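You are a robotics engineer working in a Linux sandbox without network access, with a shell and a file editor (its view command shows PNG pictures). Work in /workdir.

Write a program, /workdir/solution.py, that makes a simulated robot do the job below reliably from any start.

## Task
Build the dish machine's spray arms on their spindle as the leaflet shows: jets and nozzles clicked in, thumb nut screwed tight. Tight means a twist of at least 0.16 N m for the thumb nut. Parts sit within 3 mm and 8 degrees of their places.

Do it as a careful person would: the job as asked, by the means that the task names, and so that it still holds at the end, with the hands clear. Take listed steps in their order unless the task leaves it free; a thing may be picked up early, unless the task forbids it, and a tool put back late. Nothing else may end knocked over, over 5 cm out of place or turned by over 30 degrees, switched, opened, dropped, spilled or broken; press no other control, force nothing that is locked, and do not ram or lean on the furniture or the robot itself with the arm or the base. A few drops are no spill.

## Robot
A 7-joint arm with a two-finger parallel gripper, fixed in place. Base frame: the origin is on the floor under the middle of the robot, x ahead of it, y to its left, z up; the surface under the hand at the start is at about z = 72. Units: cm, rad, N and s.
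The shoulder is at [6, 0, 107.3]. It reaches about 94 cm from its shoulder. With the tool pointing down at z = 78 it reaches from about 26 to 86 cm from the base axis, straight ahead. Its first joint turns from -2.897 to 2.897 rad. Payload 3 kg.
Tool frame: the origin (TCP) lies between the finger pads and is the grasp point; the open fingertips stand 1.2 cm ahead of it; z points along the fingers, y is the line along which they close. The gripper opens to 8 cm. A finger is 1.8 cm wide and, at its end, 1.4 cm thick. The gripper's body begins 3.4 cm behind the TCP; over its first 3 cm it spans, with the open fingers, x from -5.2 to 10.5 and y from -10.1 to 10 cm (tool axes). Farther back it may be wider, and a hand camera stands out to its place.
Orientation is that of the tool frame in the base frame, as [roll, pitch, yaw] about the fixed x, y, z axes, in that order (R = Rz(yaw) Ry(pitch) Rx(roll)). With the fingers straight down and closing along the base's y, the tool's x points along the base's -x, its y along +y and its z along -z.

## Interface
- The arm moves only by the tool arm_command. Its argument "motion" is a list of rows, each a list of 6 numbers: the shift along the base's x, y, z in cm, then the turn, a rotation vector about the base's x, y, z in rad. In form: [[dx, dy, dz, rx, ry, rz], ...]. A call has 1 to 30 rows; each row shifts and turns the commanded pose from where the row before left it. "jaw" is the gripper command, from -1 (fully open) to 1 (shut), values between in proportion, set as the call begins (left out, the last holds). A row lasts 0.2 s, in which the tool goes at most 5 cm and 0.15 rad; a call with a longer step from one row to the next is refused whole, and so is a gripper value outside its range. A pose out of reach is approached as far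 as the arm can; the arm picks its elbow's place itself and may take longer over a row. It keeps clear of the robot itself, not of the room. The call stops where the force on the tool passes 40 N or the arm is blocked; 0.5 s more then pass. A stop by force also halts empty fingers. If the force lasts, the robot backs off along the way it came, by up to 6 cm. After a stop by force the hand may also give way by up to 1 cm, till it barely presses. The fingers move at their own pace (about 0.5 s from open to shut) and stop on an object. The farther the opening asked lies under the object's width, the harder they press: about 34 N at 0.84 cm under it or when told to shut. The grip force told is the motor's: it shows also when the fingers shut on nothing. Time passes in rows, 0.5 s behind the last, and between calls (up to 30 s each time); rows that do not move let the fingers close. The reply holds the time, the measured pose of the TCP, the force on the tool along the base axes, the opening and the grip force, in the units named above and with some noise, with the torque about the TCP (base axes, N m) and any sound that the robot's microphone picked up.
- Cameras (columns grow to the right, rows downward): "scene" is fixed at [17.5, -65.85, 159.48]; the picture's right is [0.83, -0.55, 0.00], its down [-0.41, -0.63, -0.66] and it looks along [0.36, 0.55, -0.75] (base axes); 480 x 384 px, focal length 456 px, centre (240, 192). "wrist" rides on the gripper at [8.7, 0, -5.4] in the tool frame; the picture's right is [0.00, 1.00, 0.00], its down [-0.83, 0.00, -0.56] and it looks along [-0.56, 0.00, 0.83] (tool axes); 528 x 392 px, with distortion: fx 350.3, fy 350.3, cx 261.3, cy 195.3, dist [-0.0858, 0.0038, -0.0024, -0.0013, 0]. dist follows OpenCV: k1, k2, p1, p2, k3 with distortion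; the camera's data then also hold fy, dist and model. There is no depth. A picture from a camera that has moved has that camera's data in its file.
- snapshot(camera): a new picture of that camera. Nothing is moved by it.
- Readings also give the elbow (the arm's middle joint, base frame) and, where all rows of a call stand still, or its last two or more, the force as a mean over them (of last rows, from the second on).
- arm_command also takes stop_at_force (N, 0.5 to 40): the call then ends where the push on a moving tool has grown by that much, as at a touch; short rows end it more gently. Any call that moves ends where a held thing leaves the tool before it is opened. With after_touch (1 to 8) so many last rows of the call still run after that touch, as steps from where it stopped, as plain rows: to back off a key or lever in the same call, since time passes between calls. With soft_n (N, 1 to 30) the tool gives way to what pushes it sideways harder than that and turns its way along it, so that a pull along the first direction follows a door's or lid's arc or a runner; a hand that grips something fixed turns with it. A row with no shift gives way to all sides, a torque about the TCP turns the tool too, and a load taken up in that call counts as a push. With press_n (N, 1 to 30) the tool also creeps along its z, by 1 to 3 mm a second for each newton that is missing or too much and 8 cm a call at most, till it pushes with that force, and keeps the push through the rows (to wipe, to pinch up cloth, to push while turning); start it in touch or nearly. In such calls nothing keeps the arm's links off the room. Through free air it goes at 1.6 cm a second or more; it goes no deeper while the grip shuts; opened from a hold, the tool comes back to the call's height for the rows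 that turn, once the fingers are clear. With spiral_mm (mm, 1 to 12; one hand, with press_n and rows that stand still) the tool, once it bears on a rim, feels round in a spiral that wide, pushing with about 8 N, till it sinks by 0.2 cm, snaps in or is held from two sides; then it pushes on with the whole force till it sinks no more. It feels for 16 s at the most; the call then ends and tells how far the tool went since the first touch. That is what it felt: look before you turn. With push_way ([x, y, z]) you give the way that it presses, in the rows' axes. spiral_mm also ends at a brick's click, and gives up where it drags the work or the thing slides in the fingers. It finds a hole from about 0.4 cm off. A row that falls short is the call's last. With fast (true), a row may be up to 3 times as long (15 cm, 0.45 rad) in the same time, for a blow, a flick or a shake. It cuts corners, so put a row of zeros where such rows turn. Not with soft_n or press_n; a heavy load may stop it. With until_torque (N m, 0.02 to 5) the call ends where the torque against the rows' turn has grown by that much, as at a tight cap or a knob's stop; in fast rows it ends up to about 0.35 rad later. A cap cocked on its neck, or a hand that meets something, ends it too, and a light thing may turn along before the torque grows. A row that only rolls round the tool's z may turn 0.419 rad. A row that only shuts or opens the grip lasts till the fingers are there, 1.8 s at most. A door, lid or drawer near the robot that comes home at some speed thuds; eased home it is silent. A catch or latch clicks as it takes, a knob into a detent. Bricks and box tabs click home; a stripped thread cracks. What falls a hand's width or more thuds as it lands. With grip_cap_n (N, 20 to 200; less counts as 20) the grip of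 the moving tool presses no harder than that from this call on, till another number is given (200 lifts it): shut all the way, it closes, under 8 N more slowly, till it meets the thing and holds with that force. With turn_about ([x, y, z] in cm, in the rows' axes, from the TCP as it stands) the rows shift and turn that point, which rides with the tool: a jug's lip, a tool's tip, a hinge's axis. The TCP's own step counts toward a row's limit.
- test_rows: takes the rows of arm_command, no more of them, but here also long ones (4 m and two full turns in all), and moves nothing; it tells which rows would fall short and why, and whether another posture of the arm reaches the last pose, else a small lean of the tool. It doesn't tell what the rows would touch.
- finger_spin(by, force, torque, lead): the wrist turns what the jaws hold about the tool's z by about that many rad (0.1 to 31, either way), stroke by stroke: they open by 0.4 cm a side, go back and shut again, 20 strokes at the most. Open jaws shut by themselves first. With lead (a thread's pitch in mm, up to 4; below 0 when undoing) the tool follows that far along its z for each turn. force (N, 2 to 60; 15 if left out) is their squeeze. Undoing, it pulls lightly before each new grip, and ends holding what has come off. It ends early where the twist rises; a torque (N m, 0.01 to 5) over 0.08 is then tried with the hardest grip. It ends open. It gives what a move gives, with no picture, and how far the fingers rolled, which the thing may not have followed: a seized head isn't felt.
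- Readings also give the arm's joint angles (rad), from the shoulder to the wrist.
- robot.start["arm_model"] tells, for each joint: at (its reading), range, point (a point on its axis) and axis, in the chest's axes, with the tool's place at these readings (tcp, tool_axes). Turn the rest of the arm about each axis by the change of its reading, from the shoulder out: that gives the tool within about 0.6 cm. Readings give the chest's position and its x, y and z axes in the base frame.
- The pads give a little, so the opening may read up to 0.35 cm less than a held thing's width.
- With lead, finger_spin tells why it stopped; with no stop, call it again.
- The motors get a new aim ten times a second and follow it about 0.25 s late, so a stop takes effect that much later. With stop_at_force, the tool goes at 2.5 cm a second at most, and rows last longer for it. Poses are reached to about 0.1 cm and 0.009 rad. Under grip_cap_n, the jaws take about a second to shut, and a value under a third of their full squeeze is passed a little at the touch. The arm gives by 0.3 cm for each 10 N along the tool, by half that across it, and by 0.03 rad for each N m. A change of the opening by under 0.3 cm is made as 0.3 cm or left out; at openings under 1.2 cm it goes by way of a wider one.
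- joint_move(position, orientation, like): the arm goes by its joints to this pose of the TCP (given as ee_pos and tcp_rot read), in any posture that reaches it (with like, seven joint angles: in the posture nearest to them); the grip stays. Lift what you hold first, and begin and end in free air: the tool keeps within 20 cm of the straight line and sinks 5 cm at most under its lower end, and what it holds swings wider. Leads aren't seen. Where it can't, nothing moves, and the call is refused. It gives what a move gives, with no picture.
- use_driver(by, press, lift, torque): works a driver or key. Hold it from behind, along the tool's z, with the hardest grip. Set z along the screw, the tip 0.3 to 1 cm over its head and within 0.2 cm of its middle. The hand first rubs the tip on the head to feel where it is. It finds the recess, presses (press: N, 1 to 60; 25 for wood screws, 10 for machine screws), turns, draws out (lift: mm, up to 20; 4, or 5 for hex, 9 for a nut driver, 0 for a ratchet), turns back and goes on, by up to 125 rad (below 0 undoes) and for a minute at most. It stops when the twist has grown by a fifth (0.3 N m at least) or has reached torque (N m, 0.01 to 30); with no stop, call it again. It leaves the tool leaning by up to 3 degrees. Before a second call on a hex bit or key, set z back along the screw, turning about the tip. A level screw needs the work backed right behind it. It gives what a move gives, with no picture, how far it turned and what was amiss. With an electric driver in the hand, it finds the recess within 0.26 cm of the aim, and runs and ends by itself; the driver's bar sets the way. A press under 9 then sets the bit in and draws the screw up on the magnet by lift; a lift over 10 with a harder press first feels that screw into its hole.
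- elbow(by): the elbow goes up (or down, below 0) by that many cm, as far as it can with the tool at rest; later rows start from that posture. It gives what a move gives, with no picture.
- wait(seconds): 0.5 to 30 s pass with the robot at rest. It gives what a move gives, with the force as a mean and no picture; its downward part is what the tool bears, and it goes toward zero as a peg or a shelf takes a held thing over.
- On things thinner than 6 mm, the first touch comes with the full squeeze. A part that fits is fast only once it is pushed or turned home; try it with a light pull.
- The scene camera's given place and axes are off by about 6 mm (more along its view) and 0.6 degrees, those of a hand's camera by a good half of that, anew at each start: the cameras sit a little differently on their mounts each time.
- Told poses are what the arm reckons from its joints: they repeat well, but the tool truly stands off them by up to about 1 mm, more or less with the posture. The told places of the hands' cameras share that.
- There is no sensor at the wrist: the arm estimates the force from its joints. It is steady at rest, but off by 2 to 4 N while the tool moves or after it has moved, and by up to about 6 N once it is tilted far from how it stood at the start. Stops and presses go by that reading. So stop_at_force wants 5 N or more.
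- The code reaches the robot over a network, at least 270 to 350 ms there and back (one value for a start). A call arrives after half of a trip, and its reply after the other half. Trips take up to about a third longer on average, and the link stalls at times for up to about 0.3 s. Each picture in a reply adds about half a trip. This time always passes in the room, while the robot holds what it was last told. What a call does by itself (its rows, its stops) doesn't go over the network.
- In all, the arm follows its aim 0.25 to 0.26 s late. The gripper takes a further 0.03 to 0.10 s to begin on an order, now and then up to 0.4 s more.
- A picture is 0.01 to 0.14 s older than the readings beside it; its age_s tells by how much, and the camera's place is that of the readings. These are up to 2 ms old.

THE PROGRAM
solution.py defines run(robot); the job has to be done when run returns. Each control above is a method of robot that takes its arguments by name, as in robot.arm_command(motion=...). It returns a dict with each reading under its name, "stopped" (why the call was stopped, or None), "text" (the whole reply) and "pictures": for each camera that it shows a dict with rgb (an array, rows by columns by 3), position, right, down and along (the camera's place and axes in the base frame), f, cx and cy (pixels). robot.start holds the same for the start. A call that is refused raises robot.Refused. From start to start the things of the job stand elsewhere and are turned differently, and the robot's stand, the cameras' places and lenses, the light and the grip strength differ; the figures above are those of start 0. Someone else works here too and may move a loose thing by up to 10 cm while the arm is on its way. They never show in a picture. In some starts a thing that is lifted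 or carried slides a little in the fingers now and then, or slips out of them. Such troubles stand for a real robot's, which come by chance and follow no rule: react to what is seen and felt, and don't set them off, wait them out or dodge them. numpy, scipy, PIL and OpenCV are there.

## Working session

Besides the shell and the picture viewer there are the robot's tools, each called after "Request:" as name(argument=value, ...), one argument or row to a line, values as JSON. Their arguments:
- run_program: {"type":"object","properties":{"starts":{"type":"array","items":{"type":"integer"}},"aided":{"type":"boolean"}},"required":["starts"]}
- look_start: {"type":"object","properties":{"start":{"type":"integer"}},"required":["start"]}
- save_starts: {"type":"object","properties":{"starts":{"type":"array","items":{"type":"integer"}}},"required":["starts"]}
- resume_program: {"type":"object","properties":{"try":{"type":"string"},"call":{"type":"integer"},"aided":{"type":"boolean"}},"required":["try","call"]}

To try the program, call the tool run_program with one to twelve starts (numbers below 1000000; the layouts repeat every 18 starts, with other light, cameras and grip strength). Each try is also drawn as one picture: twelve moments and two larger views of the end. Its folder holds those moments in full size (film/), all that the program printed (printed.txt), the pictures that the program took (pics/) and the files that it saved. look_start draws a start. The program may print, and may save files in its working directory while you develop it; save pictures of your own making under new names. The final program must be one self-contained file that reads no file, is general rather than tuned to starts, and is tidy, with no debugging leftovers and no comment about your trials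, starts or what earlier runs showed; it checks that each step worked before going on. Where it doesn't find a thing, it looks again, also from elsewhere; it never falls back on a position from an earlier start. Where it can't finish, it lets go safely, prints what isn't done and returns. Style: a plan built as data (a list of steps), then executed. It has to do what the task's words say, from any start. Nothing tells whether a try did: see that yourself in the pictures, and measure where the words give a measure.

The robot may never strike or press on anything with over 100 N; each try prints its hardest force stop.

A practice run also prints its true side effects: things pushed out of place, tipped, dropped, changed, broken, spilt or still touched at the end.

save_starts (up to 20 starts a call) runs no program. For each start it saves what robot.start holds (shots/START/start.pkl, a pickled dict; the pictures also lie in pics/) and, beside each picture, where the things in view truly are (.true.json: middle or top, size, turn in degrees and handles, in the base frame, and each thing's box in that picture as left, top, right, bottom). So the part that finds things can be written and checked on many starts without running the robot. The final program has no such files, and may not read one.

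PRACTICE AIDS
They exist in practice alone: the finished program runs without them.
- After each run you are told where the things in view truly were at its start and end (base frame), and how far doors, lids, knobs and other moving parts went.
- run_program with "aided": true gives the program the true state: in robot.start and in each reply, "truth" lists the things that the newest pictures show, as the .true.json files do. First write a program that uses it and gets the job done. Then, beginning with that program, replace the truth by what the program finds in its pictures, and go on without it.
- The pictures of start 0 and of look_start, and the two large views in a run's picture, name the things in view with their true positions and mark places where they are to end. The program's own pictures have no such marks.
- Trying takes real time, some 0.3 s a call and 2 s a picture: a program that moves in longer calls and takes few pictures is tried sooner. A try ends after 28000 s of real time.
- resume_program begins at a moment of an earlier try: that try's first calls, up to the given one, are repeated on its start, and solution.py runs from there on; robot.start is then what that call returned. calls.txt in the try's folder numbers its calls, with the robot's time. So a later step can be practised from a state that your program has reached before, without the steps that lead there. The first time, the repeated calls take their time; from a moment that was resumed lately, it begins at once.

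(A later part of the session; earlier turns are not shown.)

```bash
cd /workdir && wc -l src/* && cat tmp/lg.sh && ls runs | tail -20
```

```text
  262 src/a_shapes.py
  337 src/b_vision.py
  290 src/c_world.py
  294 src/d_arm.py
  327 src/e_plan.py
  523 src/f_job.py
 2033 total
#!/bin/bash
# lg.sh run from to : compact log view
sed -n "${2:-1},${3:-\$}p" /workdir/runs/$1*/log.txt | grep -v '> plan_grip\|> look_at_hold\|snapshot\|'"'jaw'"'.*NOPE' | sed -e 's/^ *//' -e "s/arm_co //" -e "s/'//g" -e 's/motion: /m/' -e 's/stop_at_force: /saf/' -e 's/the force on the tool changed.*of\b//' -e 's/: the force on the tool changed[^[]*//' -e 's/  */ /g' -e 's/ t=[0-9.]*//' | cut -c1-${W:-200}
008_start116
008_start117
008_start118
008_start119
009_start120
009_start121
009_start122
009_start123
009_start124
009_start125
010_start0
011_start3
012_start3
013_start3
014_start3
015_start3
016_start3
017_start21
017_start26
017_start32
```

```bash
cd /workdir && cat src/f_job.py
```

```text
# --------------------------------------------------------------------- job

# Places of the hand for looking over the table: (distance, bearing from the middle of the work).
SWEEPS = [[(48, -27), (48, 0), (48, 27), (68, 24), (68, 0), (68, -24)],
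          [(66, -48), (44, -54), (36, -18), (36, 18), (44, 54), (66, 48), (76, 14), (76, -14)]]
HOSTS = {"red jet": "wash arm", "blue jet": "wash arm", "nozzle": "rinse arm"}
# The kinds of part that are fetched while one arm, or both, stand on the spindle.
LATER = {"red jet": 1, "blue jet": 1, "spacer": 1, "rinse arm": 1, "nozzle": 2, "washer": 2, "nut": 2}
FEELERS = [0 * X] + [0.14 * level(k * 60 * DEG) for k in (0, 3, 1, 4, 2, 5)]
DITHER = (0, 0, 0.08, -0.08, 0, 0.15, -0.15)
LEAD_MM, TIGHT_NM = 1.25, 0.24


class Job:
    """The steps of the work. Each checks its result and raises Hitch if it has to be tried again."""

    def __init__(self, robot):
        self.hand, self.world = Hand(robot), World()
        self.planner = Planner(self.hand, self.world)
        scene = robot.start["pictures"]["scene"]
        eye, along = np.array(scene["position"]), np.array(scene["along"])
        self.ahead = bearing(eye + along * (TABLE - eye[2]) / along[2])
        self.held = None
        self.top = TABLE + BOSS
        self.heading = 0.0
        self.ghosts = []
        self.searches = self.misses = 0

    @property
    def axis(self):
        return self.world.one("spindle").at[:3, 3]

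    def on_spindle(self, height, heading=0.0):
        return pose((*self.axis[:2], height), spin(Z * heading))

    def to_come(self, kind):
        """The arms that are not on the spindle yet but will be when a part of this kind is fetched."""
        return self.ghosts[len(self.world.arms()):LATER.get(kind, 0)]

    def move(self, goal):
        if self.held:
            self.hand.travel(goal, self.planner.obstacles(self.held.part), (self.held.part.shape, self.held.hold))
        else:
            self.hand.travel(goal, self.planner.obstacles() if self.world.all("leaflet") else None)

    # Looking

    def views_from(self, tools):
        """Pictures from those of the poses that the hand can get to."""
        views = []
        for tool in tools:
            with contextlib.suppress(Hitch):
                self.move(tool)
                self.hand.open(OPEN)
                views.append(self.hand.look())
        return views

    def views_of(self, points, distance):
        self.free_hand()
        views = []
        for point in points:
            tool = self.planner.viewpoint(point, distance, views)
            views += self.views_from([] if tool is None else [tool])
        return views

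    def sweep(self, places):
        """Pictures from high over the table; each search has them from a little elsewhere."""
        self.free_hand()
        aside = 9 * math.sin(2.4 * self.searches)
        headings = [self.ahead + (degrees + aside) * DEG for _, degrees in places]
        return self.views_from([pose(reach * level(heading) + Z * (TABLE + 32), hand_axes(heading, -15 * DEG))
                                for (reach, _), heading in zip(places, headings)])

    def survey(self):
        """Finds the camera's true place on the hand, the table and all things on it."""
        world, eye = self.world, self.hand.eye
        if not len(world.bare):
            views = self.sweep(SWEEPS[0])
            if not views:
                raise Hitch("the hand does not get over the table")
            calibrate(eye, views)
            for view in views:
                view.layers.clear()
            world.map_table(views)
            world.read(views, small=False)
            true_up(eye, views, [thing for thing in world.things if thing.kind != "leaflet"])
            world.read(views)
        self.search()

    def search(self):
        """Looks for what is missing: where it was last seen, round there, then all over the table."""
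        world, last = self.world, self.world.last_seen
        rounds = [] if last is None else [[last, last], [last + 15 * level(k * math.pi / 2) for k in range(4)]]
        for points in rounds:
            if world.missing():
                self._read(self.views_of(points, 33))
        for places in SWEEPS:
            if world.missing():
                self.searches += 1
                self._read(self.sweep(places))
        if world.missing():
            raise Hitch("not found: " + ", ".join(world.missing()))

    def _read(self, views):
        if views:
            self.world.map_table(views)
            if self.world.arms():
                self.world.follow_arms(views)
            self.world.read(views)

    def study(self, part):
        """Looks at a loose part closely from several sides."""
        self.recognise(part, self.views_of([part.middle] * 3, 20 if part.small else 28))
        part.studied = True

    def recognise(self, part, views):
        if not self.world.recognise(part, views):
            self.world.lose(part, part.middle)
            raise Hitch(f"the {part.kind} is not where it was")

    def measure_spindle(self):
        """Finds the spindle's axis exactly, and from its bolts the heading that the wash arm is to have."""
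        spindle = self.world.one("spindle")
        views = self.views_of([self.axis + 5 * Z] * 2, 24)
        views = [view.without([thing for thing in self.world.things if thing.small]) for view in views]
        spindle.at = fit(views, SPINDLE, spindle.at, [0.5, 0.5, 0.02, 1e-3, 1e-3, 1e-3], FINE)
        if edge_score(views, SPINDLE, spindle.at) < 0.4:
            raise Hitch("the spindle does not show clearly")
        upright = bearing(self.world.one("leaflet").at[:3, 1])
        self.heading = max(upright + np.arange(-44, 45) * DEG,
                           key=lambda heading: edge_score(views, BOLTS, self.on_spindle(TABLE, heading)))
        spindle.at = self.on_spindle(TABLE, self.heading)

    # Taking and laying down

    def plan_grip(self, part, to_fit, near=None):
        grip = to_fit and self.planner.grip(part, True, near=near)
        return grip or self.planner.grip(part, False, near=near)

    def uncover(self, part):
        """Moves another part away, or turns the arms, so that the fingers can get at a part."""
        world, planner = self.world, self.planner
        for other in sorted(world.things, key=lambda other: norm(other.middle - part.middle))[1:7]:
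            if (other.shape.band and not other.fitted and planner.grip(part, False, without=[other])
                    and planner.grip(other, False)):
                self.take(other, to_fit=False)
                return self.lay()
        arms, across = world.arms(), bearing(part.middle - self.axis) + math.pi / 2
        settings = itertools.product(*[[bearing(arm.at[:3, 0]), *(across + np.array([0, 25, -25, 50, -50]) * DEG)]
                                       for arm in arms])
        for headings in settings:
            with world.supposing([(arm, self.on_spindle(arm.rest, heading)) for arm, heading in zip(arms, headings)]):
                grip = planner.grip(part, False)
            if grip:
                return self.set_arms(headings, 6 * DEG)

    def take(self, part, to_fit=True):
        """Picks a part up: so that it can be fitted if that is asked and possible, else just to move it."""
        hand = self.hand
        grip = self.plan_grip(part, to_fit)
        if not part.studied and (grip is None or grip.cost > 4 or part.shape is NUT):
            self.study(part)
            grip = self.plan_grip(part, to_fit)
        if grip is None:
            part.studied = False
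            self.uncover(part)
            grip = self.plan_grip(part, to_fit)
        views = []
        for lift in (10, 3.5, 3.5, 3.5):
            if grip is None:
                raise Hitch(f"there is no way to grip the {part.kind}")
            hand.open(min(grip.opening, hand.opening))
            self.move(shifted(grip.tool, Z * lift))
            hand.open(grip.opening)
            views.append(hand.look())
            self.world.follow_arms(views[-1:])
            self.recognise(part, views)
            before, grip = grip.tool, self.plan_grip(part, to_fit, grip.tool)
            if grip and lift < 5 and norm(turn_between(before, grip.tool)) < 0.3:
                break
        else:
            raise Hitch(f"no grip on the {part.kind} holds good on a closer look")
        self.close_on(grip)
        hand.rise(5, 1.0)
        self.look_at_hold()

    def close_on(self, grip):
        hand, part = self.hand, grip.part
        hand.open(grip.opening)
        hand.line(shifted(grip.tool, Z * 3))
        hand.aim = hand.measured
        if not hand.feel(grip.tool, 8) and hand.measured[2, 3] > grip.tool[2, 3] + 0.25:
            part.studied = False
            raise Hitch(f"the fingers met something on their way to the {part.kind}")
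        hand.open(0)
        if not 0.6 * min(grip.width, part.shape.width) < hand.gap < grip.width + 0.4:
            hand.open(grip.opening)
            part.studied = False
            raise Hitch(f"the fingers did not close on the {part.kind} as they should")
        grip.hold = shifted(grip.hold, apply(inv(hand.measured), grip.tool[:3, 3]) * (1, 0, 1))
        self.held, self.misses = grip, 0

    def check_hold(self):
        if self.hand.gap < 0.2:
            part, self.held = self.held.part, None
            self.world.lose(part, self.hand.measured[:3, 3])
            raise Hitch(f"the {part.kind} has slipped out of the fingers")

    def look_at_hold(self):
        """Measures how the part lies in the fingers now; gives the picture and the part as it shows there."""
        view = self.hand.look()
        self.check_hold()
        held = self.held
        held.part.score, held.hold = fit_held(view, held.part.shape, held.hold)
        return view, Thing(held.part.kind, view.tool @ held.hold)

    def holds_well(self):
        """Whether the held part lies in the fingers so that it can be fitted."""
        shape, hold = self.held.part.shape, self.held.hold
        return (abs(hold[1, 2]) < 0.1 and abs(self.hand.gap - shape.width) < 0.45 and self.misses < 4
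                and fitting_cost(shape, hold, lenient=0.2)[0] < np.inf)

    def let_go(self, play=1.2):
        self.hand.open(max(self.held.width, self.hand.gap) + play)
        self.held = None

    def lay(self):
        """Lays the held part on a bare place of the table, from where it is easy to fit."""
        hand, held = self.hand, self.held
        part, extra = held.part, self.to_come(held.part.kind)
        tool = self.planner.spot(held, extra)
        tool = self.planner.spot(held, extra, choosy=False) if tool is None else tool
        if tool is None:
            raise Hitch(f"there is no place to lay the {part.kind}")
        self.move(shifted(tool, Z * 4))
        self.look_at_hold()
        tool = pose((*tool[:2, 3], 0), spin(Z * bearing(np.cross(tool[:3, 1], Z)))) @ laying(part.shape, held.hold)[1]
        hand.line(shifted(tool, Z * 2))
        hand.feel(tool, 6, 0.2)
        self.check_hold()
        part.at, part.studied = at_rest(part.shape, hand.measured @ held.hold), False
        self.let_go()
        hand.rise(6)

    def free_hand(self):
        if self.held:
            self.lay()

    def fetch(self, kind):
        """Gets a part of a kind into the hand so that it can be fitted, by way of the table if need be."""
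        for _ in range(5):
            if self.held and self.held.part.kind == kind and self.holds_well():
                return self.held
            self.free_hand()
            if not self.world.loose(kind):
                self.search()
            self.take(min(self.world.loose(kind), key=lambda part: norm(part.middle - self.hand.aim[:3, 3])))
        raise Hitch(f"the {kind} does not come to lie so that it can be fitted")

    def make_room(self):
        """Picks the headings at which the arms are filled, and moves the parts away that they would cover."""
        world = self.world
        self.ghosts = self.ghosts or self.planner.working_arms()
        for kind in LATER:
            for _ in range(3 * KINDS[kind][2]):
                self.free_hand()
                self.search()
                covered = [part for part in world.loose(kind) if norm((part.middle - self.axis)[:2]) < 32
                           and self.planner.grip(part, True, self.to_come(kind)) is None]
                if not covered:
                    break
                self.take(min(covered, key=lambda part: norm(part.middle - self.hand.aim[:3, 3])), to_fit=False)
        self.free_hand()

    # Turning the arms

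    def set_arms(self, headings, within):
        """Turns the fitted arms, the lower one first, till they stand at these headings."""
        arms = self.world.arms()
        for _ in range(8):
            self.world.follow_arms(self.views_of([self.axis + 8 * Z], 32))
            turns = [(arm, wrap(heading - bearing(arm.at[:3, 0]), math.pi)) for arm, heading in zip(arms, headings)]
            turns = [(arm, turn) for arm, turn in turns if abs(turn) > within]
            if not turns:
                return
            options = [(arm, angle) for arm, turn in turns
                       for angle in (turn, turn - math.copysign(math.pi, turn), turn / 2)]
            for arm, angle in options + [(arms[-1], math.pi / 4), (arms[-1], -math.pi / 4)]:
                way = self.planner.turning(arm, angle)
                if way:
                    self.turn(arm, angle, way)
                    break
        raise Hitch("the arms do not come to their headings")

    def turn(self, arm, angle, way):
        hand, bar = self.hand, arm.shape.bar
        hand.open(bar + 1.6)
        self.move(shifted(way[0], 5 * Z))
        if not hand.feel(way[0], 8):
            raise Hitch(f"the fingers met something on their way to the {arm.kind}")
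        hand.open(bar + 0.3)
        hand.glide(way[1:] + way[-1:] * 3)
        hand.open(bar + 1.6)
        self.world.place(arm, arm.at @ pose(axes=spin(Z * angle)))
        hand.rise(8)

    def cross_arms(self):
        """Turns the arms to the headings that the leaflet shows."""
        self.set_arms([self.heading, self.heading + math.pi / 2], 3 * DEG)

    # Fitting

    def over_tip(self, spins=ROUND, heading=0.0):
        """Brings the held part just over the spindle's tip; gives the pose at which it meets the tip."""
        hand, held, spindle = self.hand, self.held, self.world.one("spindle")
        seat = self.on_spindle(TABLE + TIP - 0.5, heading)
        tool = self.planner.threading(held, seat, spins)
        tool = self.planner.threading(held, seat) if tool is None else tool
        if tool is None:
            self.lay()
            raise Hitch(f"the {held.part.kind} can't be brought over the spindle as it is held")
        self.move(shifted(tool, Z * 2.7))
        view, shown = self.look_at_hold()
        if not self.holds_well():
            raise Hitch(f"the {held.part.kind} has slid in the fingers")
        views = [view.without([shown] + self.world.fitted())]
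        at = fit(views, SPINDLE, spindle.at, [0.03, 0.03, 0.02, 1e-3, 1e-3, 1e-3], FINE[1:])
        tool = aligned(tool, held.hold, shifted(at, Z * TIP))
        hand.line(shifted(tool, Z * 1.2), 1.0)
        hand.creep(shifted(tool, Z * 0.5))
        hand.aim = hand.measured
        return tool

    def feel_in(self, tool, depth, enough):
        """Lowers the held part by depth, feeling round where it catches; False unless it sinks by enough."""
        hand = self.hand
        for aside in FEELERS:
            start = shifted(tool, aside)
            if aside.any():
                hand.creep(shifted(start, Z * min(0.3, hand.measured[2, 3] + 0.25 - tool[2, 3])))
            hand.feel(shifted(start, -depth * Z), 8, 0.2)
            self.check_hold()
            if hand.measured[2, 3] < tool[2, 3] - enough:
                return True
        return False

    def thread(self, kind):
        """Slips a ring or an arm over the spindle and lets it down onto the stack."""
        hand, world = self.hand, self.world
        held = self.fetch(kind)
        part = held.part
        ghosts = [ghost for ghost in self.ghosts if ghost.kind == kind]
        tool = self.over_tip((0, math.pi), bearing(ghosts[0].at[:3, 0])) if ghosts else self.over_tip()
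        obstacles = self.planner.obstacles(part)
        depth = TABLE + TIP - self.top
        depth = next((down - 0.1 for down in np.arange(1.6, depth, 0.1)
                      if obstacles.body(shifted(tool, -down * Z)) < 0.3
                      or obstacles.fingers(shifted(tool, -down * Z), held.width + 1) < 0.05), depth)
        if not self.feel_in(tool, depth, min(depth - 0.25, TIP - SHOULDER + 0.5)):
            hand.line(shifted(tool, 1.5 * Z))
            self.misses += 2
            raise Hitch(f"the {kind} caught on the spindle")
        seat = self.on_spindle(self.top, bearing((hand.measured @ held.hold)[:3, 0]))
        self.let_go()
        part.at, part.rest, part.fitted = seat, self.top, True
        hand.line(shifted(tool, 3 * Z))
        hand.open(OPEN)
        if not self.sits(part, [hand.look()]) and not self.sits(part, self.views_of([part.middle] * 2, 20)):
            world.lose(part, self.axis)
            raise Hitch(f"the {kind} does not show in its place")
        self.top += part.shape.high[2]

    def sits(self, part, views):
        """Whether the pictures show a fitted part in its place."""
        self.world.follow_arms(views)
        above = [thing for thing in self.world.fitted() if thing.at[2, 3] > part.at[2, 3] + 0.1]
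        views = [view.without(above) for view in views]
        at = fit(views, part.shape, part.at, [0.1, 0.1, 0.15, 0.03, 0.03, 0.02], FINE)
        part.score = agreement(views, part.shape, at, part.colour)
        return part.score > 0.33 and norm((at - part.at)[:3, 3]) < 0.3

    def plug(self, kind, reach):
        """Clicks a jet or a nozzle into the socket at this reach along its arm."""
        hand, world = self.hand, self.world
        arm = world.one(HOSTS[kind])
        if self.planner.reaches(arm, reach) == np.inf:
            self.set_arms([bearing(ghost.at[:3, 0]) for ghost in self.ghosts], 4 * DEG)
        part = self.fetch(kind).part
        stem = -part.shape.low[2]
        tool = self.over_socket(arm, reach)
        hand.heard = ""
        for force in (13, 20, 28):
            hand.feel(shifted(tool, -Z * (stem + TIPPING * abs(reach) + 0.6)), force, 0.1)
            self.check_hold()
            if "snap" in hand.heard or not self.over_mouth(arm, reach):
                break
        hand.aim = hand.measured
        if "snap" not in hand.heard:
            hand.line(shifted(hand.aim, Z * (tool[2, 3] + 1.0 - hand.aim[2, 3])), 0.3)
            self.misses += 1
            raise Hitch(f"the {kind} did not click in")
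        self.let_go()
        hand.line(shifted(hand.aim, Z * 1.5), 0.3)
        hand.line(shifted(tool, Z * 2.2), 1.0)
        part.at, part.host, part.fitted = arm.at @ pose((reach, 0, arm.shape.seat)), arm, True
        self.sits(part, [hand.look()])

    def over_socket(self, arm, reach):
        """Brings the held part's stem just over a socket; gives the pose at which its end meets the mouth."""
        hand, held, world = self.hand, self.held, self.world
        for up in (5.0, 1.9, 1.9, 1.9):
            found = self.planner.plugging(held, arm, reach)
            if found is None:
                self.lay()
                raise Hitch(f"the socket for the {held.part.kind} is out of reach")
            planned, tool = mouth(arm, reach), found[1]
            self.move(shifted(hovering(tool), Z * (up - 1.9)))
            view, shown = self.look_at_hold()
            world.follow_arms([view], [shown])
            if not self.holds_well():
                raise Hitch(f"the {held.part.kind} has slid in the fingers")
            if up < 2 and norm((mouth(arm, reach) - planned)[:3, 3]) < 0.6:
                break
        views = [view.without([shown] + world.riders(arm))]
        guess = arm.at @ pose((reach, 0, arm.shape.seat))
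        seen = fit(views, arm.shape.socket, guess, [0.1, 0.1, 0.002, 1e-3, 1e-3, 5e-3], FINE)
        dither = DITHER[self.misses % len(DITHER)] * unit(tool[:3, 2] * (1, 1, 0))
        target = shifted(mouth(arm, reach), (seen - guess)[:3, 3] + dither)
        tool = aligned(tool, held.hold @ pose(held.part.shape.low * Z), target)
        hand.line(shifted(tool, Z * 1.0), 1.5)
        for up in (0.6, 0.25):
            hand.creep(shifted(tool, Z * up))
        hand.aim = hand.measured
        return tool

    def over_mouth(self, arm, reach):
        """Whether the arm, tipped by the push, has stayed under the held stem."""
        view, held = self.hand.look(), self.held
        shown = Thing(held.part.kind, view.tool @ held.hold)
        views = [view.without([shown])]
        edge = math.copysign(1.4, reach) * X

        def tipped_arm(heading):
            return self.on_spindle(arm.rest, heading) @ nudged(np.eye(4), np.r_[0, 0, 0, Y * TIPPING * np.sign(reach)], edge)
        under = bearing((shown.at[:3, 3] - self.axis) * reach)
        asides = np.arange(-1.5, 1.51, 0.1)
        scores = [edge_score(views, arm.shape, tipped_arm(under + aside / abs(reach))) for aside in asides]
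        self.aside = asides[np.argmax(scores)], max(scores)
        return abs(self.aside[0]) < 0.35

    def screw(self):
        """Starts the nut on the thread and turns it tight."""
        hand = self.hand
        held = self.fetch("nut")
        tool = self.over_tip()
        hand.feel(shifted(tool, -0.6 * Z), 5, 0.08)
        for _ in range(4):
            reply = hand.call("finger_spin", by=31, force=15, torque=TIGHT_NM, lead=LEAD_MM)
            hand.look()
            if reply["stopped"]:
                break
        hand.aim, part = hand.measured, held.part
        hand.opening = None
        self.let_go(2.0)
        part.at, part.fitted = self.on_spindle(self.top), True
        hand.rise(4)
        hand.open(OPEN)
        self.sits(part, [hand.look()])

    def recover(self):
        """Gets the hand clear after a hitch."""
        hand = self.hand
        hand.aim = hand.measured
        with contextlib.suppress(Hitch):
            if self.held:
                self.check_hold()
        with contextlib.suppress(Hitch):
            if hand.aim[2, 3] < TABLE + 25:
                hand.rise(4)


PLAN = [
    ("find the parts", Job.survey),
    ("measure the spindle", Job.measure_spindle),
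    ("clear the space round the spindle", Job.make_room),
    ("bearing on the spindle", Job.thread, "bearing"),
    ("wash arm on the spindle", Job.thread, "wash arm"),
    ("first blue jet in an inner socket", Job.plug, "blue jet", 6.5),
    ("second blue jet in an inner socket", Job.plug, "blue jet", -6.5),
    ("first red jet in an outer socket", Job.plug, "red jet", -12.5),
    ("second red jet in an outer socket", Job.plug, "red jet", 12.5),
    ("spacer on the spindle", Job.thread, "spacer"),
    ("rinse arm on the spindle", Job.thread, "rinse arm"),
    ("first nozzle in the rinse arm", Job.plug, "nozzle", 5.5),
    ("second nozzle in the rinse arm", Job.plug, "nozzle", -5.5),
    ("third nozzle in the rinse arm", Job.plug, "nozzle", -11.0),
    ("fourth nozzle in the rinse arm", Job.plug, "nozzle", 11.0),
    ("washer on the spindle", Job.thread, "washer"),
    ("arms crossed", Job.cross_arms),
    ("thumb nut screwed tight", Job.screw),
    ("arms still crossed", Job.cross_arms),
]
TRIES = 8


def run(robot):
    job = Job(robot)
    for index, (name, action, *arguments) in enumerate(PLAN):
        for _ in range(TRIES):
            try:
                action(job, *arguments)
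                break
            except Hitch as hitch:
                print(f"{name}: {hitch}")
                job.recover()
        else:
            with contextlib.suppress(Hitch):
                job.free_hand()
            print("Not done: " + "; ".join(step[0] for step in PLAN[index:]))
            return
    print("The spray arms are built.")
```

```bash
cd /workdir && cat src/d_arm.py
```

```text
# --------------------------------------------------------------------- arm

class Hitch(Exception):
    """Something did not go as planned; the step can be tried again."""


class Chain:
    """The arm's joints, for many postures at once."""

    def __init__(self, start):
        model, chest = start["arm_model"], np.array(start["chest position"])
        self.rest, (self.low, self.high) = np.array(model["at"]), np.array(model["range"]).T
        self.pivots, self.axes = np.array(model["point"]) + chest, unit(model["axis"])
        left, _, right = np.linalg.svd(np.array(model["tool_axes"]).T)
        self.tool = pose(model["tcp"] + chest, left @ right)
        self.cross = np.array([np.cross(np.eye(3), axis) for axis in self.axes])

    def forward(self, joints):
        """The tool's poses, and the pivots and axes of the joints."""
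        T = np.tile(np.eye(4), (len(joints), 1, 1))
        pivots, axes = [], []
        for turn, pivot, axis, cross in zip((joints - self.rest).T[..., None, None], self.pivots, self.axes, self.cross):
            pivots.append(T[:, :3, :3] @ pivot + T[:, :3, 3])
            axes.append(T[:, :3, :3] @ axis)
            T[:, :3, :3] = T[:, :3, :3] @ (np.eye(3) + np.sin(turn) * cross + (1 - np.cos(turn)) * cross @ cross)
            T[:, :3, 3] = pivots[-1] - T[:, :3, :3] @ pivot
        return T @ self.tool, np.stack(pivots, 1), np.stack(axes, 1)

    def approach(self, goals, joints, rounds, margin=0.0, upright=0.0):
        """Moves the joints towards the goals by the least turns; gives them and what is left to go."""
        low, high = self.low + margin, self.high - margin
        for count in range(rounds + 1):
            tools, pivots, axes = self.forward(joints)
            error = np.c_[(goals[:, :3, 3] - tools[:, :3, 3]) / 40,
                          Rotation.from_matrix(goals[:, :3, :3] @ tools[:, :3, :3].transpose(0, 2, 1)).as_rotvec()]
            if count == rounds:
                return joints, norm(error, axis=1)
            slopes = np.concatenate([np.cross(axes, tools[:, None, :3, 3] - pivots) / 40, axes], 2)
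            wish = -joints * np.eye(7)[2] * upright * (count < rounds - 8)
            error -= np.einsum("nij,ni->nj", slopes, wish)
            free = np.ones(joints.shape)
            for _ in range(2):
                some = slopes * free[..., None]
                pull = np.linalg.solve(some.transpose(0, 2, 1) @ some + 1e-3 * np.eye(6), error[..., None])
                step = (some @ pull)[..., 0] + wish
                free[((joints <= low) & (step < 0)) | ((joints >= high) & (step > 0))] = 0
            joints = np.clip(joints + step * np.minimum(1, 0.35 / (abs(step).max(1, keepdims=True) + 1e-9)), low, high)

    def postures(self, goals, present):
        """The best posture for each pose, and its strain: 0 is easy, infinite is out of reach."""
        goals = np.asarray(goals)
        wrists = goals[:, :3, 3] - 21 * goals[:, :3, 2]
        base = np.arctan2(wrists[:, 1], wrists[:, 0])
        heading = np.arctan2(-goals[:, 0, 1], goals[:, 1, 1])
        seeds = [np.tile(present, (len(goals), 1))]
        for swing, lap in ((0, 0), (0, 1), (1.9, 0), (-1.9, 0)):
            roll = wrap(base - heading - 0.75 * swing + 0.8) - 0.8
            roll = roll - lap * np.sign(roll + 0.8) * 2 * math.pi
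            seeds.append(np.column_stack(np.broadcast_arrays(base, 0.5, 0, 1.8, swing, 1.0, roll)))
        seeds = np.clip(np.concatenate(seeds), self.low, self.high)
        joints, error = self.approach(np.tile(goals, (5, 1, 1)), seeds, 32, margin=0.12, upright=0.3)
        room = np.minimum(joints - self.low, self.high - joints)
        strain = (ramp(room, 0.5, 0.1).sum(1) + 2 * ramp(joints[:, 3], 1.1, 0.6) + 2 * ramp(abs(joints[:, 2]), 0.2, 1.4)
                  + ramp(joints[:, 5], 0.5, 0.1))
        strain = np.where((error < 0.004) & (joints[:, 3] > 0.6) & (abs(joints[:, 2]) < 1.3), strain, np.inf)
        best = (strain + 0.15 * norm(joints - present, axis=1)).reshape(5, -1).argmin(0) * len(goals) + np.arange(len(goals))
        return joints[best], strain[best]


# The gripper's body, the camera and the last links, as boxes in the tool frame or the camera's.
BODY = np.array([((-2.1, -10.2, -6.4), (2.1, 10.2, -3.4)), ((-3.2, -10.2, -10.6), (3.2, 10.2, -6.4)),
                 ((-5.2, -1.8, -8.2), (-2, 1.8, -4.2)), ((2, -1.5, -10), (8.5, 1.5, -6.8)),
                 ((-4.6, -9, -16), (4.6, 4.6, -10.6)), ((-5.2, -5.2, -29), (5.2, 5.2, -16))])
CAMERA_BODY = np.array([((-1.5, -1.4, -2.7), (1.5, 1.4, 0.1))])
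BODY_CORNERS = np.vstack([*corners_of(BODY), apply(MOUNT, corners_of(CAMERA_BODY)[0])])


def box_distance(points, boxes):
    if not len(points):
        return 99.0
    outside = np.maximum(boxes[:, None, 0] - points, points - boxes[:, None, 1])
    worst = outside.max(-1)
    return worst.min() if worst.min() < 0 else norm(np.maximum(outside, 0), axis=-1).min()


class Obstacles:
    """Everything that the hand must keep clear of, as points, besides the table and the wall."""

    PEGS = np.array([(x, y, 2.55) for x in (-4, 4) for y in (-2.8, 2.8)])
    RIB = np.array([(x, y, -0.02) for x in (-0.4, 0.4) for y in np.arange(-2.4, 2.5, 0.4)])

    def __init__(self, things, without=()):
        clouds = [apply(thing.at, thing.shape.skin) for thing in things if thing not in without]
        for rack in (thing for thing in things if thing.kind == "rack"):
            clouds.append(apply(rack.at, self.PEGS))
            clouds += [apply(pose(thing.middle - 0.2 * Z, rack.at[:3, :3]), self.RIB) for thing in things
                       if thing.kind == "washer" and norm(thing.middle - rack.middle) < 9 and not thing.fitted]
        clouds += [apply(thing.at, BOLTS.skin) for thing in things if thing.kind == "spindle"]
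        self.points = np.concatenate(clouds)
        self.tree = cKDTree(self.points)
        self.leaflet = next(thing.at for thing in things if thing.kind == "leaflet")
        self.board = self.points[self.points[:, 2] > TABLE + 3][::4]

    def _room(self, points):
        return min(points[:, 2].min() - TABLE, 17 - apply(inv(self.leaflet), points)[:, 0].max())

    def fingers(self, tool, gap, with_table=True):
        boxes = finger_boxes(gap) + np.outer((0, 1), 0.05 * Z)
        near = self.points[self.tree.query_ball_point(tool[:3, 3], gap / 2 + 6.5)]
        room = box_distance(apply(inv(tool), near), boxes)
        return min(room, self._room(apply(tool, np.vstack(corners_of(boxes))))) if with_table else room

    def body(self, tool):
        corners = apply(tool, BODY_CORNERS)
        near = self.points[((self.points > corners.min(0) - 2) & (self.points < corners.max(0) + 2)).all(1)]
        local = apply(inv(tool), near)
        return min(box_distance(local, BODY), box_distance(apply(inv(MOUNT), local), CAMERA_BODY), self._room(corners))

    def links(self, pivots):
        spine = np.linspace(pivots[3], pivots[5], 8)
        return min(norm(self.board - spine[:, None], axis=2).min(), self._room(spine)) - 8

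    def load(self, shape, T):
        points = apply(T, shape.skin[::2])
        return min(self.tree.query(points, distance_upper_bound=5)[0].min() - 0.3, self._room(points))

    def hand(self, tool, gap, held=None):
        """The least room round the hand and what it holds, given as (shape, pose in the tool)."""
        room = min(self.fingers(tool, gap), self.body(tool))
        return min(room, self.load(held[0], tool @ held[1])) if held else room


def steps_between(a, b, stride=4.0, swing=0.13):
    shift, turn = b[:3, 3] - a[:3, 3], turn_between(a, b)
    count = max(1, math.ceil(max(norm(shift) / stride, norm(turn) / swing)))
    return [nudged(a, np.r_[shift, turn] * k / count) for k in range(1, count + 1)]


class Hand:
    """Moves the tool. Rows add up on the commanded pose, so that pose is kept here as aim."""

    def __init__(self, robot):
        self.robot, self.reply = robot, robot.start
        self.chain, self.eye = Chain(robot.start), Eye()
        self.aim, self.opening = self.measured, OPEN
        self.heard = ""

    @property
    def measured(self):
        return pose(self.reply["ee_pos"], Rotation.from_euler("xyz", self.reply["tcp_rot"]).as_matrix())

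    @property
    def joints(self):
        return np.array(self.reply["joint angles"])

    @property
    def gap(self):
        return self.reply["finger_gap"]

    def call(self, control, **arguments):
        try:
            self.reply = getattr(self.robot, control)(**arguments)
        except self.robot.Refused as refusal:
            raise Hitch(f"{control} was refused: {refusal}")
        self.heard += "".join(line for line in self.reply["text"].splitlines() if line.startswith("heard"))
        return self.reply

    def rows(self, poses):
        return [np.r_[b[:3, 3] - a[:3, 3], turn_between(a, b)].tolist() for a, b in zip([self.aim] + poses, poses)]

    def follow(self, poses, **options):
        """Runs through the poses, one to a row; False if it was stopped on the way."""
        for first in range(0, len(poses), 30):
            batch = poses[first:first + 30]
            reply = self.call("arm_command", motion=self.rows(batch), **options)
            if reply["stopped"] or "out of reach" in reply["text"]:
                self.aim = self.measured
                return False
            self.aim = batch[-1]
        return True

    def glide(self, poses):
        """A move through free air, which ends at rest."""
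        if not self.follow(poses + poses[-1:] * 2):
            raise Hitch(f"the arm did not get through: {self.reply['stopped'] or 'out of reach'}")
        off = np.r_[self.aim[:3, 3] - self.measured[:3, 3], turn_between(self.measured, self.aim)]
        if norm(off[:3]) > 0.25 or norm(off[3:]) > 0.016:
            goal, self.aim = self.aim, self.measured
            self.follow(steps_between(self.aim, goal) + [goal] * 2)

    def line(self, goal, stride=4.0):
        self.glide(steps_between(self.aim, goal, stride))

    def creep(self, goal):
        """A short move that also makes up for how far the tool stands off its aim."""
        self.aim = self.measured
        self.line(goal, 0.5)

    def rise(self, by, stride=2.0):
        self.line(shifted(self.aim, Z * by), stride)

    def feel(self, goal, force, stride=0.3):
        """Goes straight for the goal; False if the push grew by that force before it."""
        return self.follow(steps_between(self.aim, goal, stride) + [goal], stop_at_force=force)

    def open(self, width):
        width = float(np.clip(width, 0, OPEN))
        if width != self.opening:
            self.opening = width
            self.call("arm_command", motion=[[0.0] * 6], jaw=1 - 2 * width / OPEN)

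    def look(self):
        picture = self.robot.snapshot(camera="wrist")["pictures"]["wrist"]
        return View(picture, OPEN if self.opening == OPEN else self.gap, self.eye)

    def route(self, goal, posture, obstacles, held):
        """A way to the goal that goes up, across and down, no higher than it has to; None if there is none."""
        start = self.aim
        low = max(start[2, 3], goal[2, 3])
        for height, detour in ((0, 0), (3, 0), (6, 0), (9, 0), (13, 0), (18, 0), (13, 15), (25, 15)):
            if height and low + height > TABLE + 40:
                continue
            up, over = [shifted(end, Z * (low + height - end[2, 3])) for end in (start, goal)]
            across = self._crossing(up, over, posture, detour)
            way = (steps_between(start, up) + [up] if up[2, 3] > start[2, 3] + 0.01 else []) + across
            way += [over] + steps_between(over, goal) if over[2, 3] > goal[2, 3] + 0.01 else []
            if obstacles is None or self._passes(way, obstacles, held):
                return way
        return None

    def _crossing(self, a, b, posture, detour):
        """Straight from a to b, turning as the joints would on their own shortest way."""
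        shares = np.linspace(0, 1, 40)[:, None]
        first = self.chain.approach(a[None], self.joints[None], 10)[0]
        last = self.chain.approach(b[None], posture[None], 10)[0]
        poses = self.chain.forward(first + shares * (last - first))[0]
        slip_a, slip_b = turn_between(poses[0], a), turn_between(poses[-1], b)
        inward = -unit((a + b)[:3, 3] * (1, 1, 0)) * detour
        way, previous = [], a
        for T, (share,) in zip(poses, shares):
            T = pose(a[:3, 3] + share * (b - a)[:3, 3] + inward * math.sin(math.pi * share),
                     spin((1 - share) * slip_a + share * slip_b) @ T[:3, :3])
            if share == 1 or norm((T - previous)[:3, 3]) > 2.8 or norm(turn_between(previous, T)) > 0.09:
                way += steps_between(previous, T, 4.8, 0.145)
                previous = T
        return way

    def _passes(self, way, obstacles, held):
        """Whether the joints can follow a way, with room that may be scant only near its ends."""
        joints, previous, gap = self.joints[None], self.aim, max(self.gap, 1.0)
        ends = [(end, min(obstacles.hand(end, gap, held), 0.6) - 0.15) for end in (self.aim, way[-1])]
        for T in way:
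            for between in steps_between(previous, T, 2.5, 0.1):
                wanted = min(room + 0.15 * norm((between - end)[:2, 3]) + norm(turn_between(end, between))
                             for end, room in ends)
                if obstacles.hand(between, gap, held) < min(wanted, 1.2):
                    return False
            joints, error = self.chain.approach(T[None], joints, 5, margin=0.02)
            if error[0] > 0.02 or obstacles.links(self.chain.forward(joints)[1][0]) < 1:
                return False
            previous = T
        return True

    def travel(self, goal, obstacles, held=None):
        """Goes to a pose by a clear way, and lifts the elbow there if it has sunk."""
        (posture,), (strain,) = self.chain.postures([goal], self.joints)
        if strain == np.inf or (obstacles and obstacles.hand(goal, max(self.gap, 1.0), held) < -0.2):
            raise Hitch("the hand has no room or no reach where it is to go")
        way = self.route(goal, posture, obstacles, held)
        if way is None:
            self.unwind(goal, posture)
            way = self.route(goal, posture, obstacles, held)
        if way is None:
            raise Hitch("there is no clear way for the hand")
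        self.glide(way)
        sunk = self.chain.forward(posture[None])[1][0, 3, 2] - self.reply["elbow"][2]
        if sunk > 2:
            self.call("elbow", by=float(sunk))
            self.creep(goal)

    def unwind(self, goal, posture):
        """Goes high over the table and there, by the joints, into a posture like the one wanted at the goal."""
        self.follow(steps_between(self.aim, shifted(self.aim, Z * max(0, TABLE + 36 - self.aim[2, 3]))))
        if self.measured[2, 3] < TABLE + 24:
            raise Hitch("the hand does not get high enough to change the arm's posture")
        outward = unit(goal[:3, 3] * (1, 1, 0))
        stations = np.array([pose(reach * outward + Z * (TABLE + 36), goal[:3, :3]) for reach in (56, 62, 50, 68, 44)])
        joints, error = self.chain.approach(stations, np.tile(posture, (len(stations), 1)), 30, 0.1, 0.3)
        best = (error > 0.004).argmin()
        self.call("joint_move", position=stations[best, :3, 3].tolist(), like=joints[best].tolist(),
                  orientation=Rotation.from_matrix(goal[:3, :3]).as_euler("xyz").tolist())
        self.aim = self.measured
```

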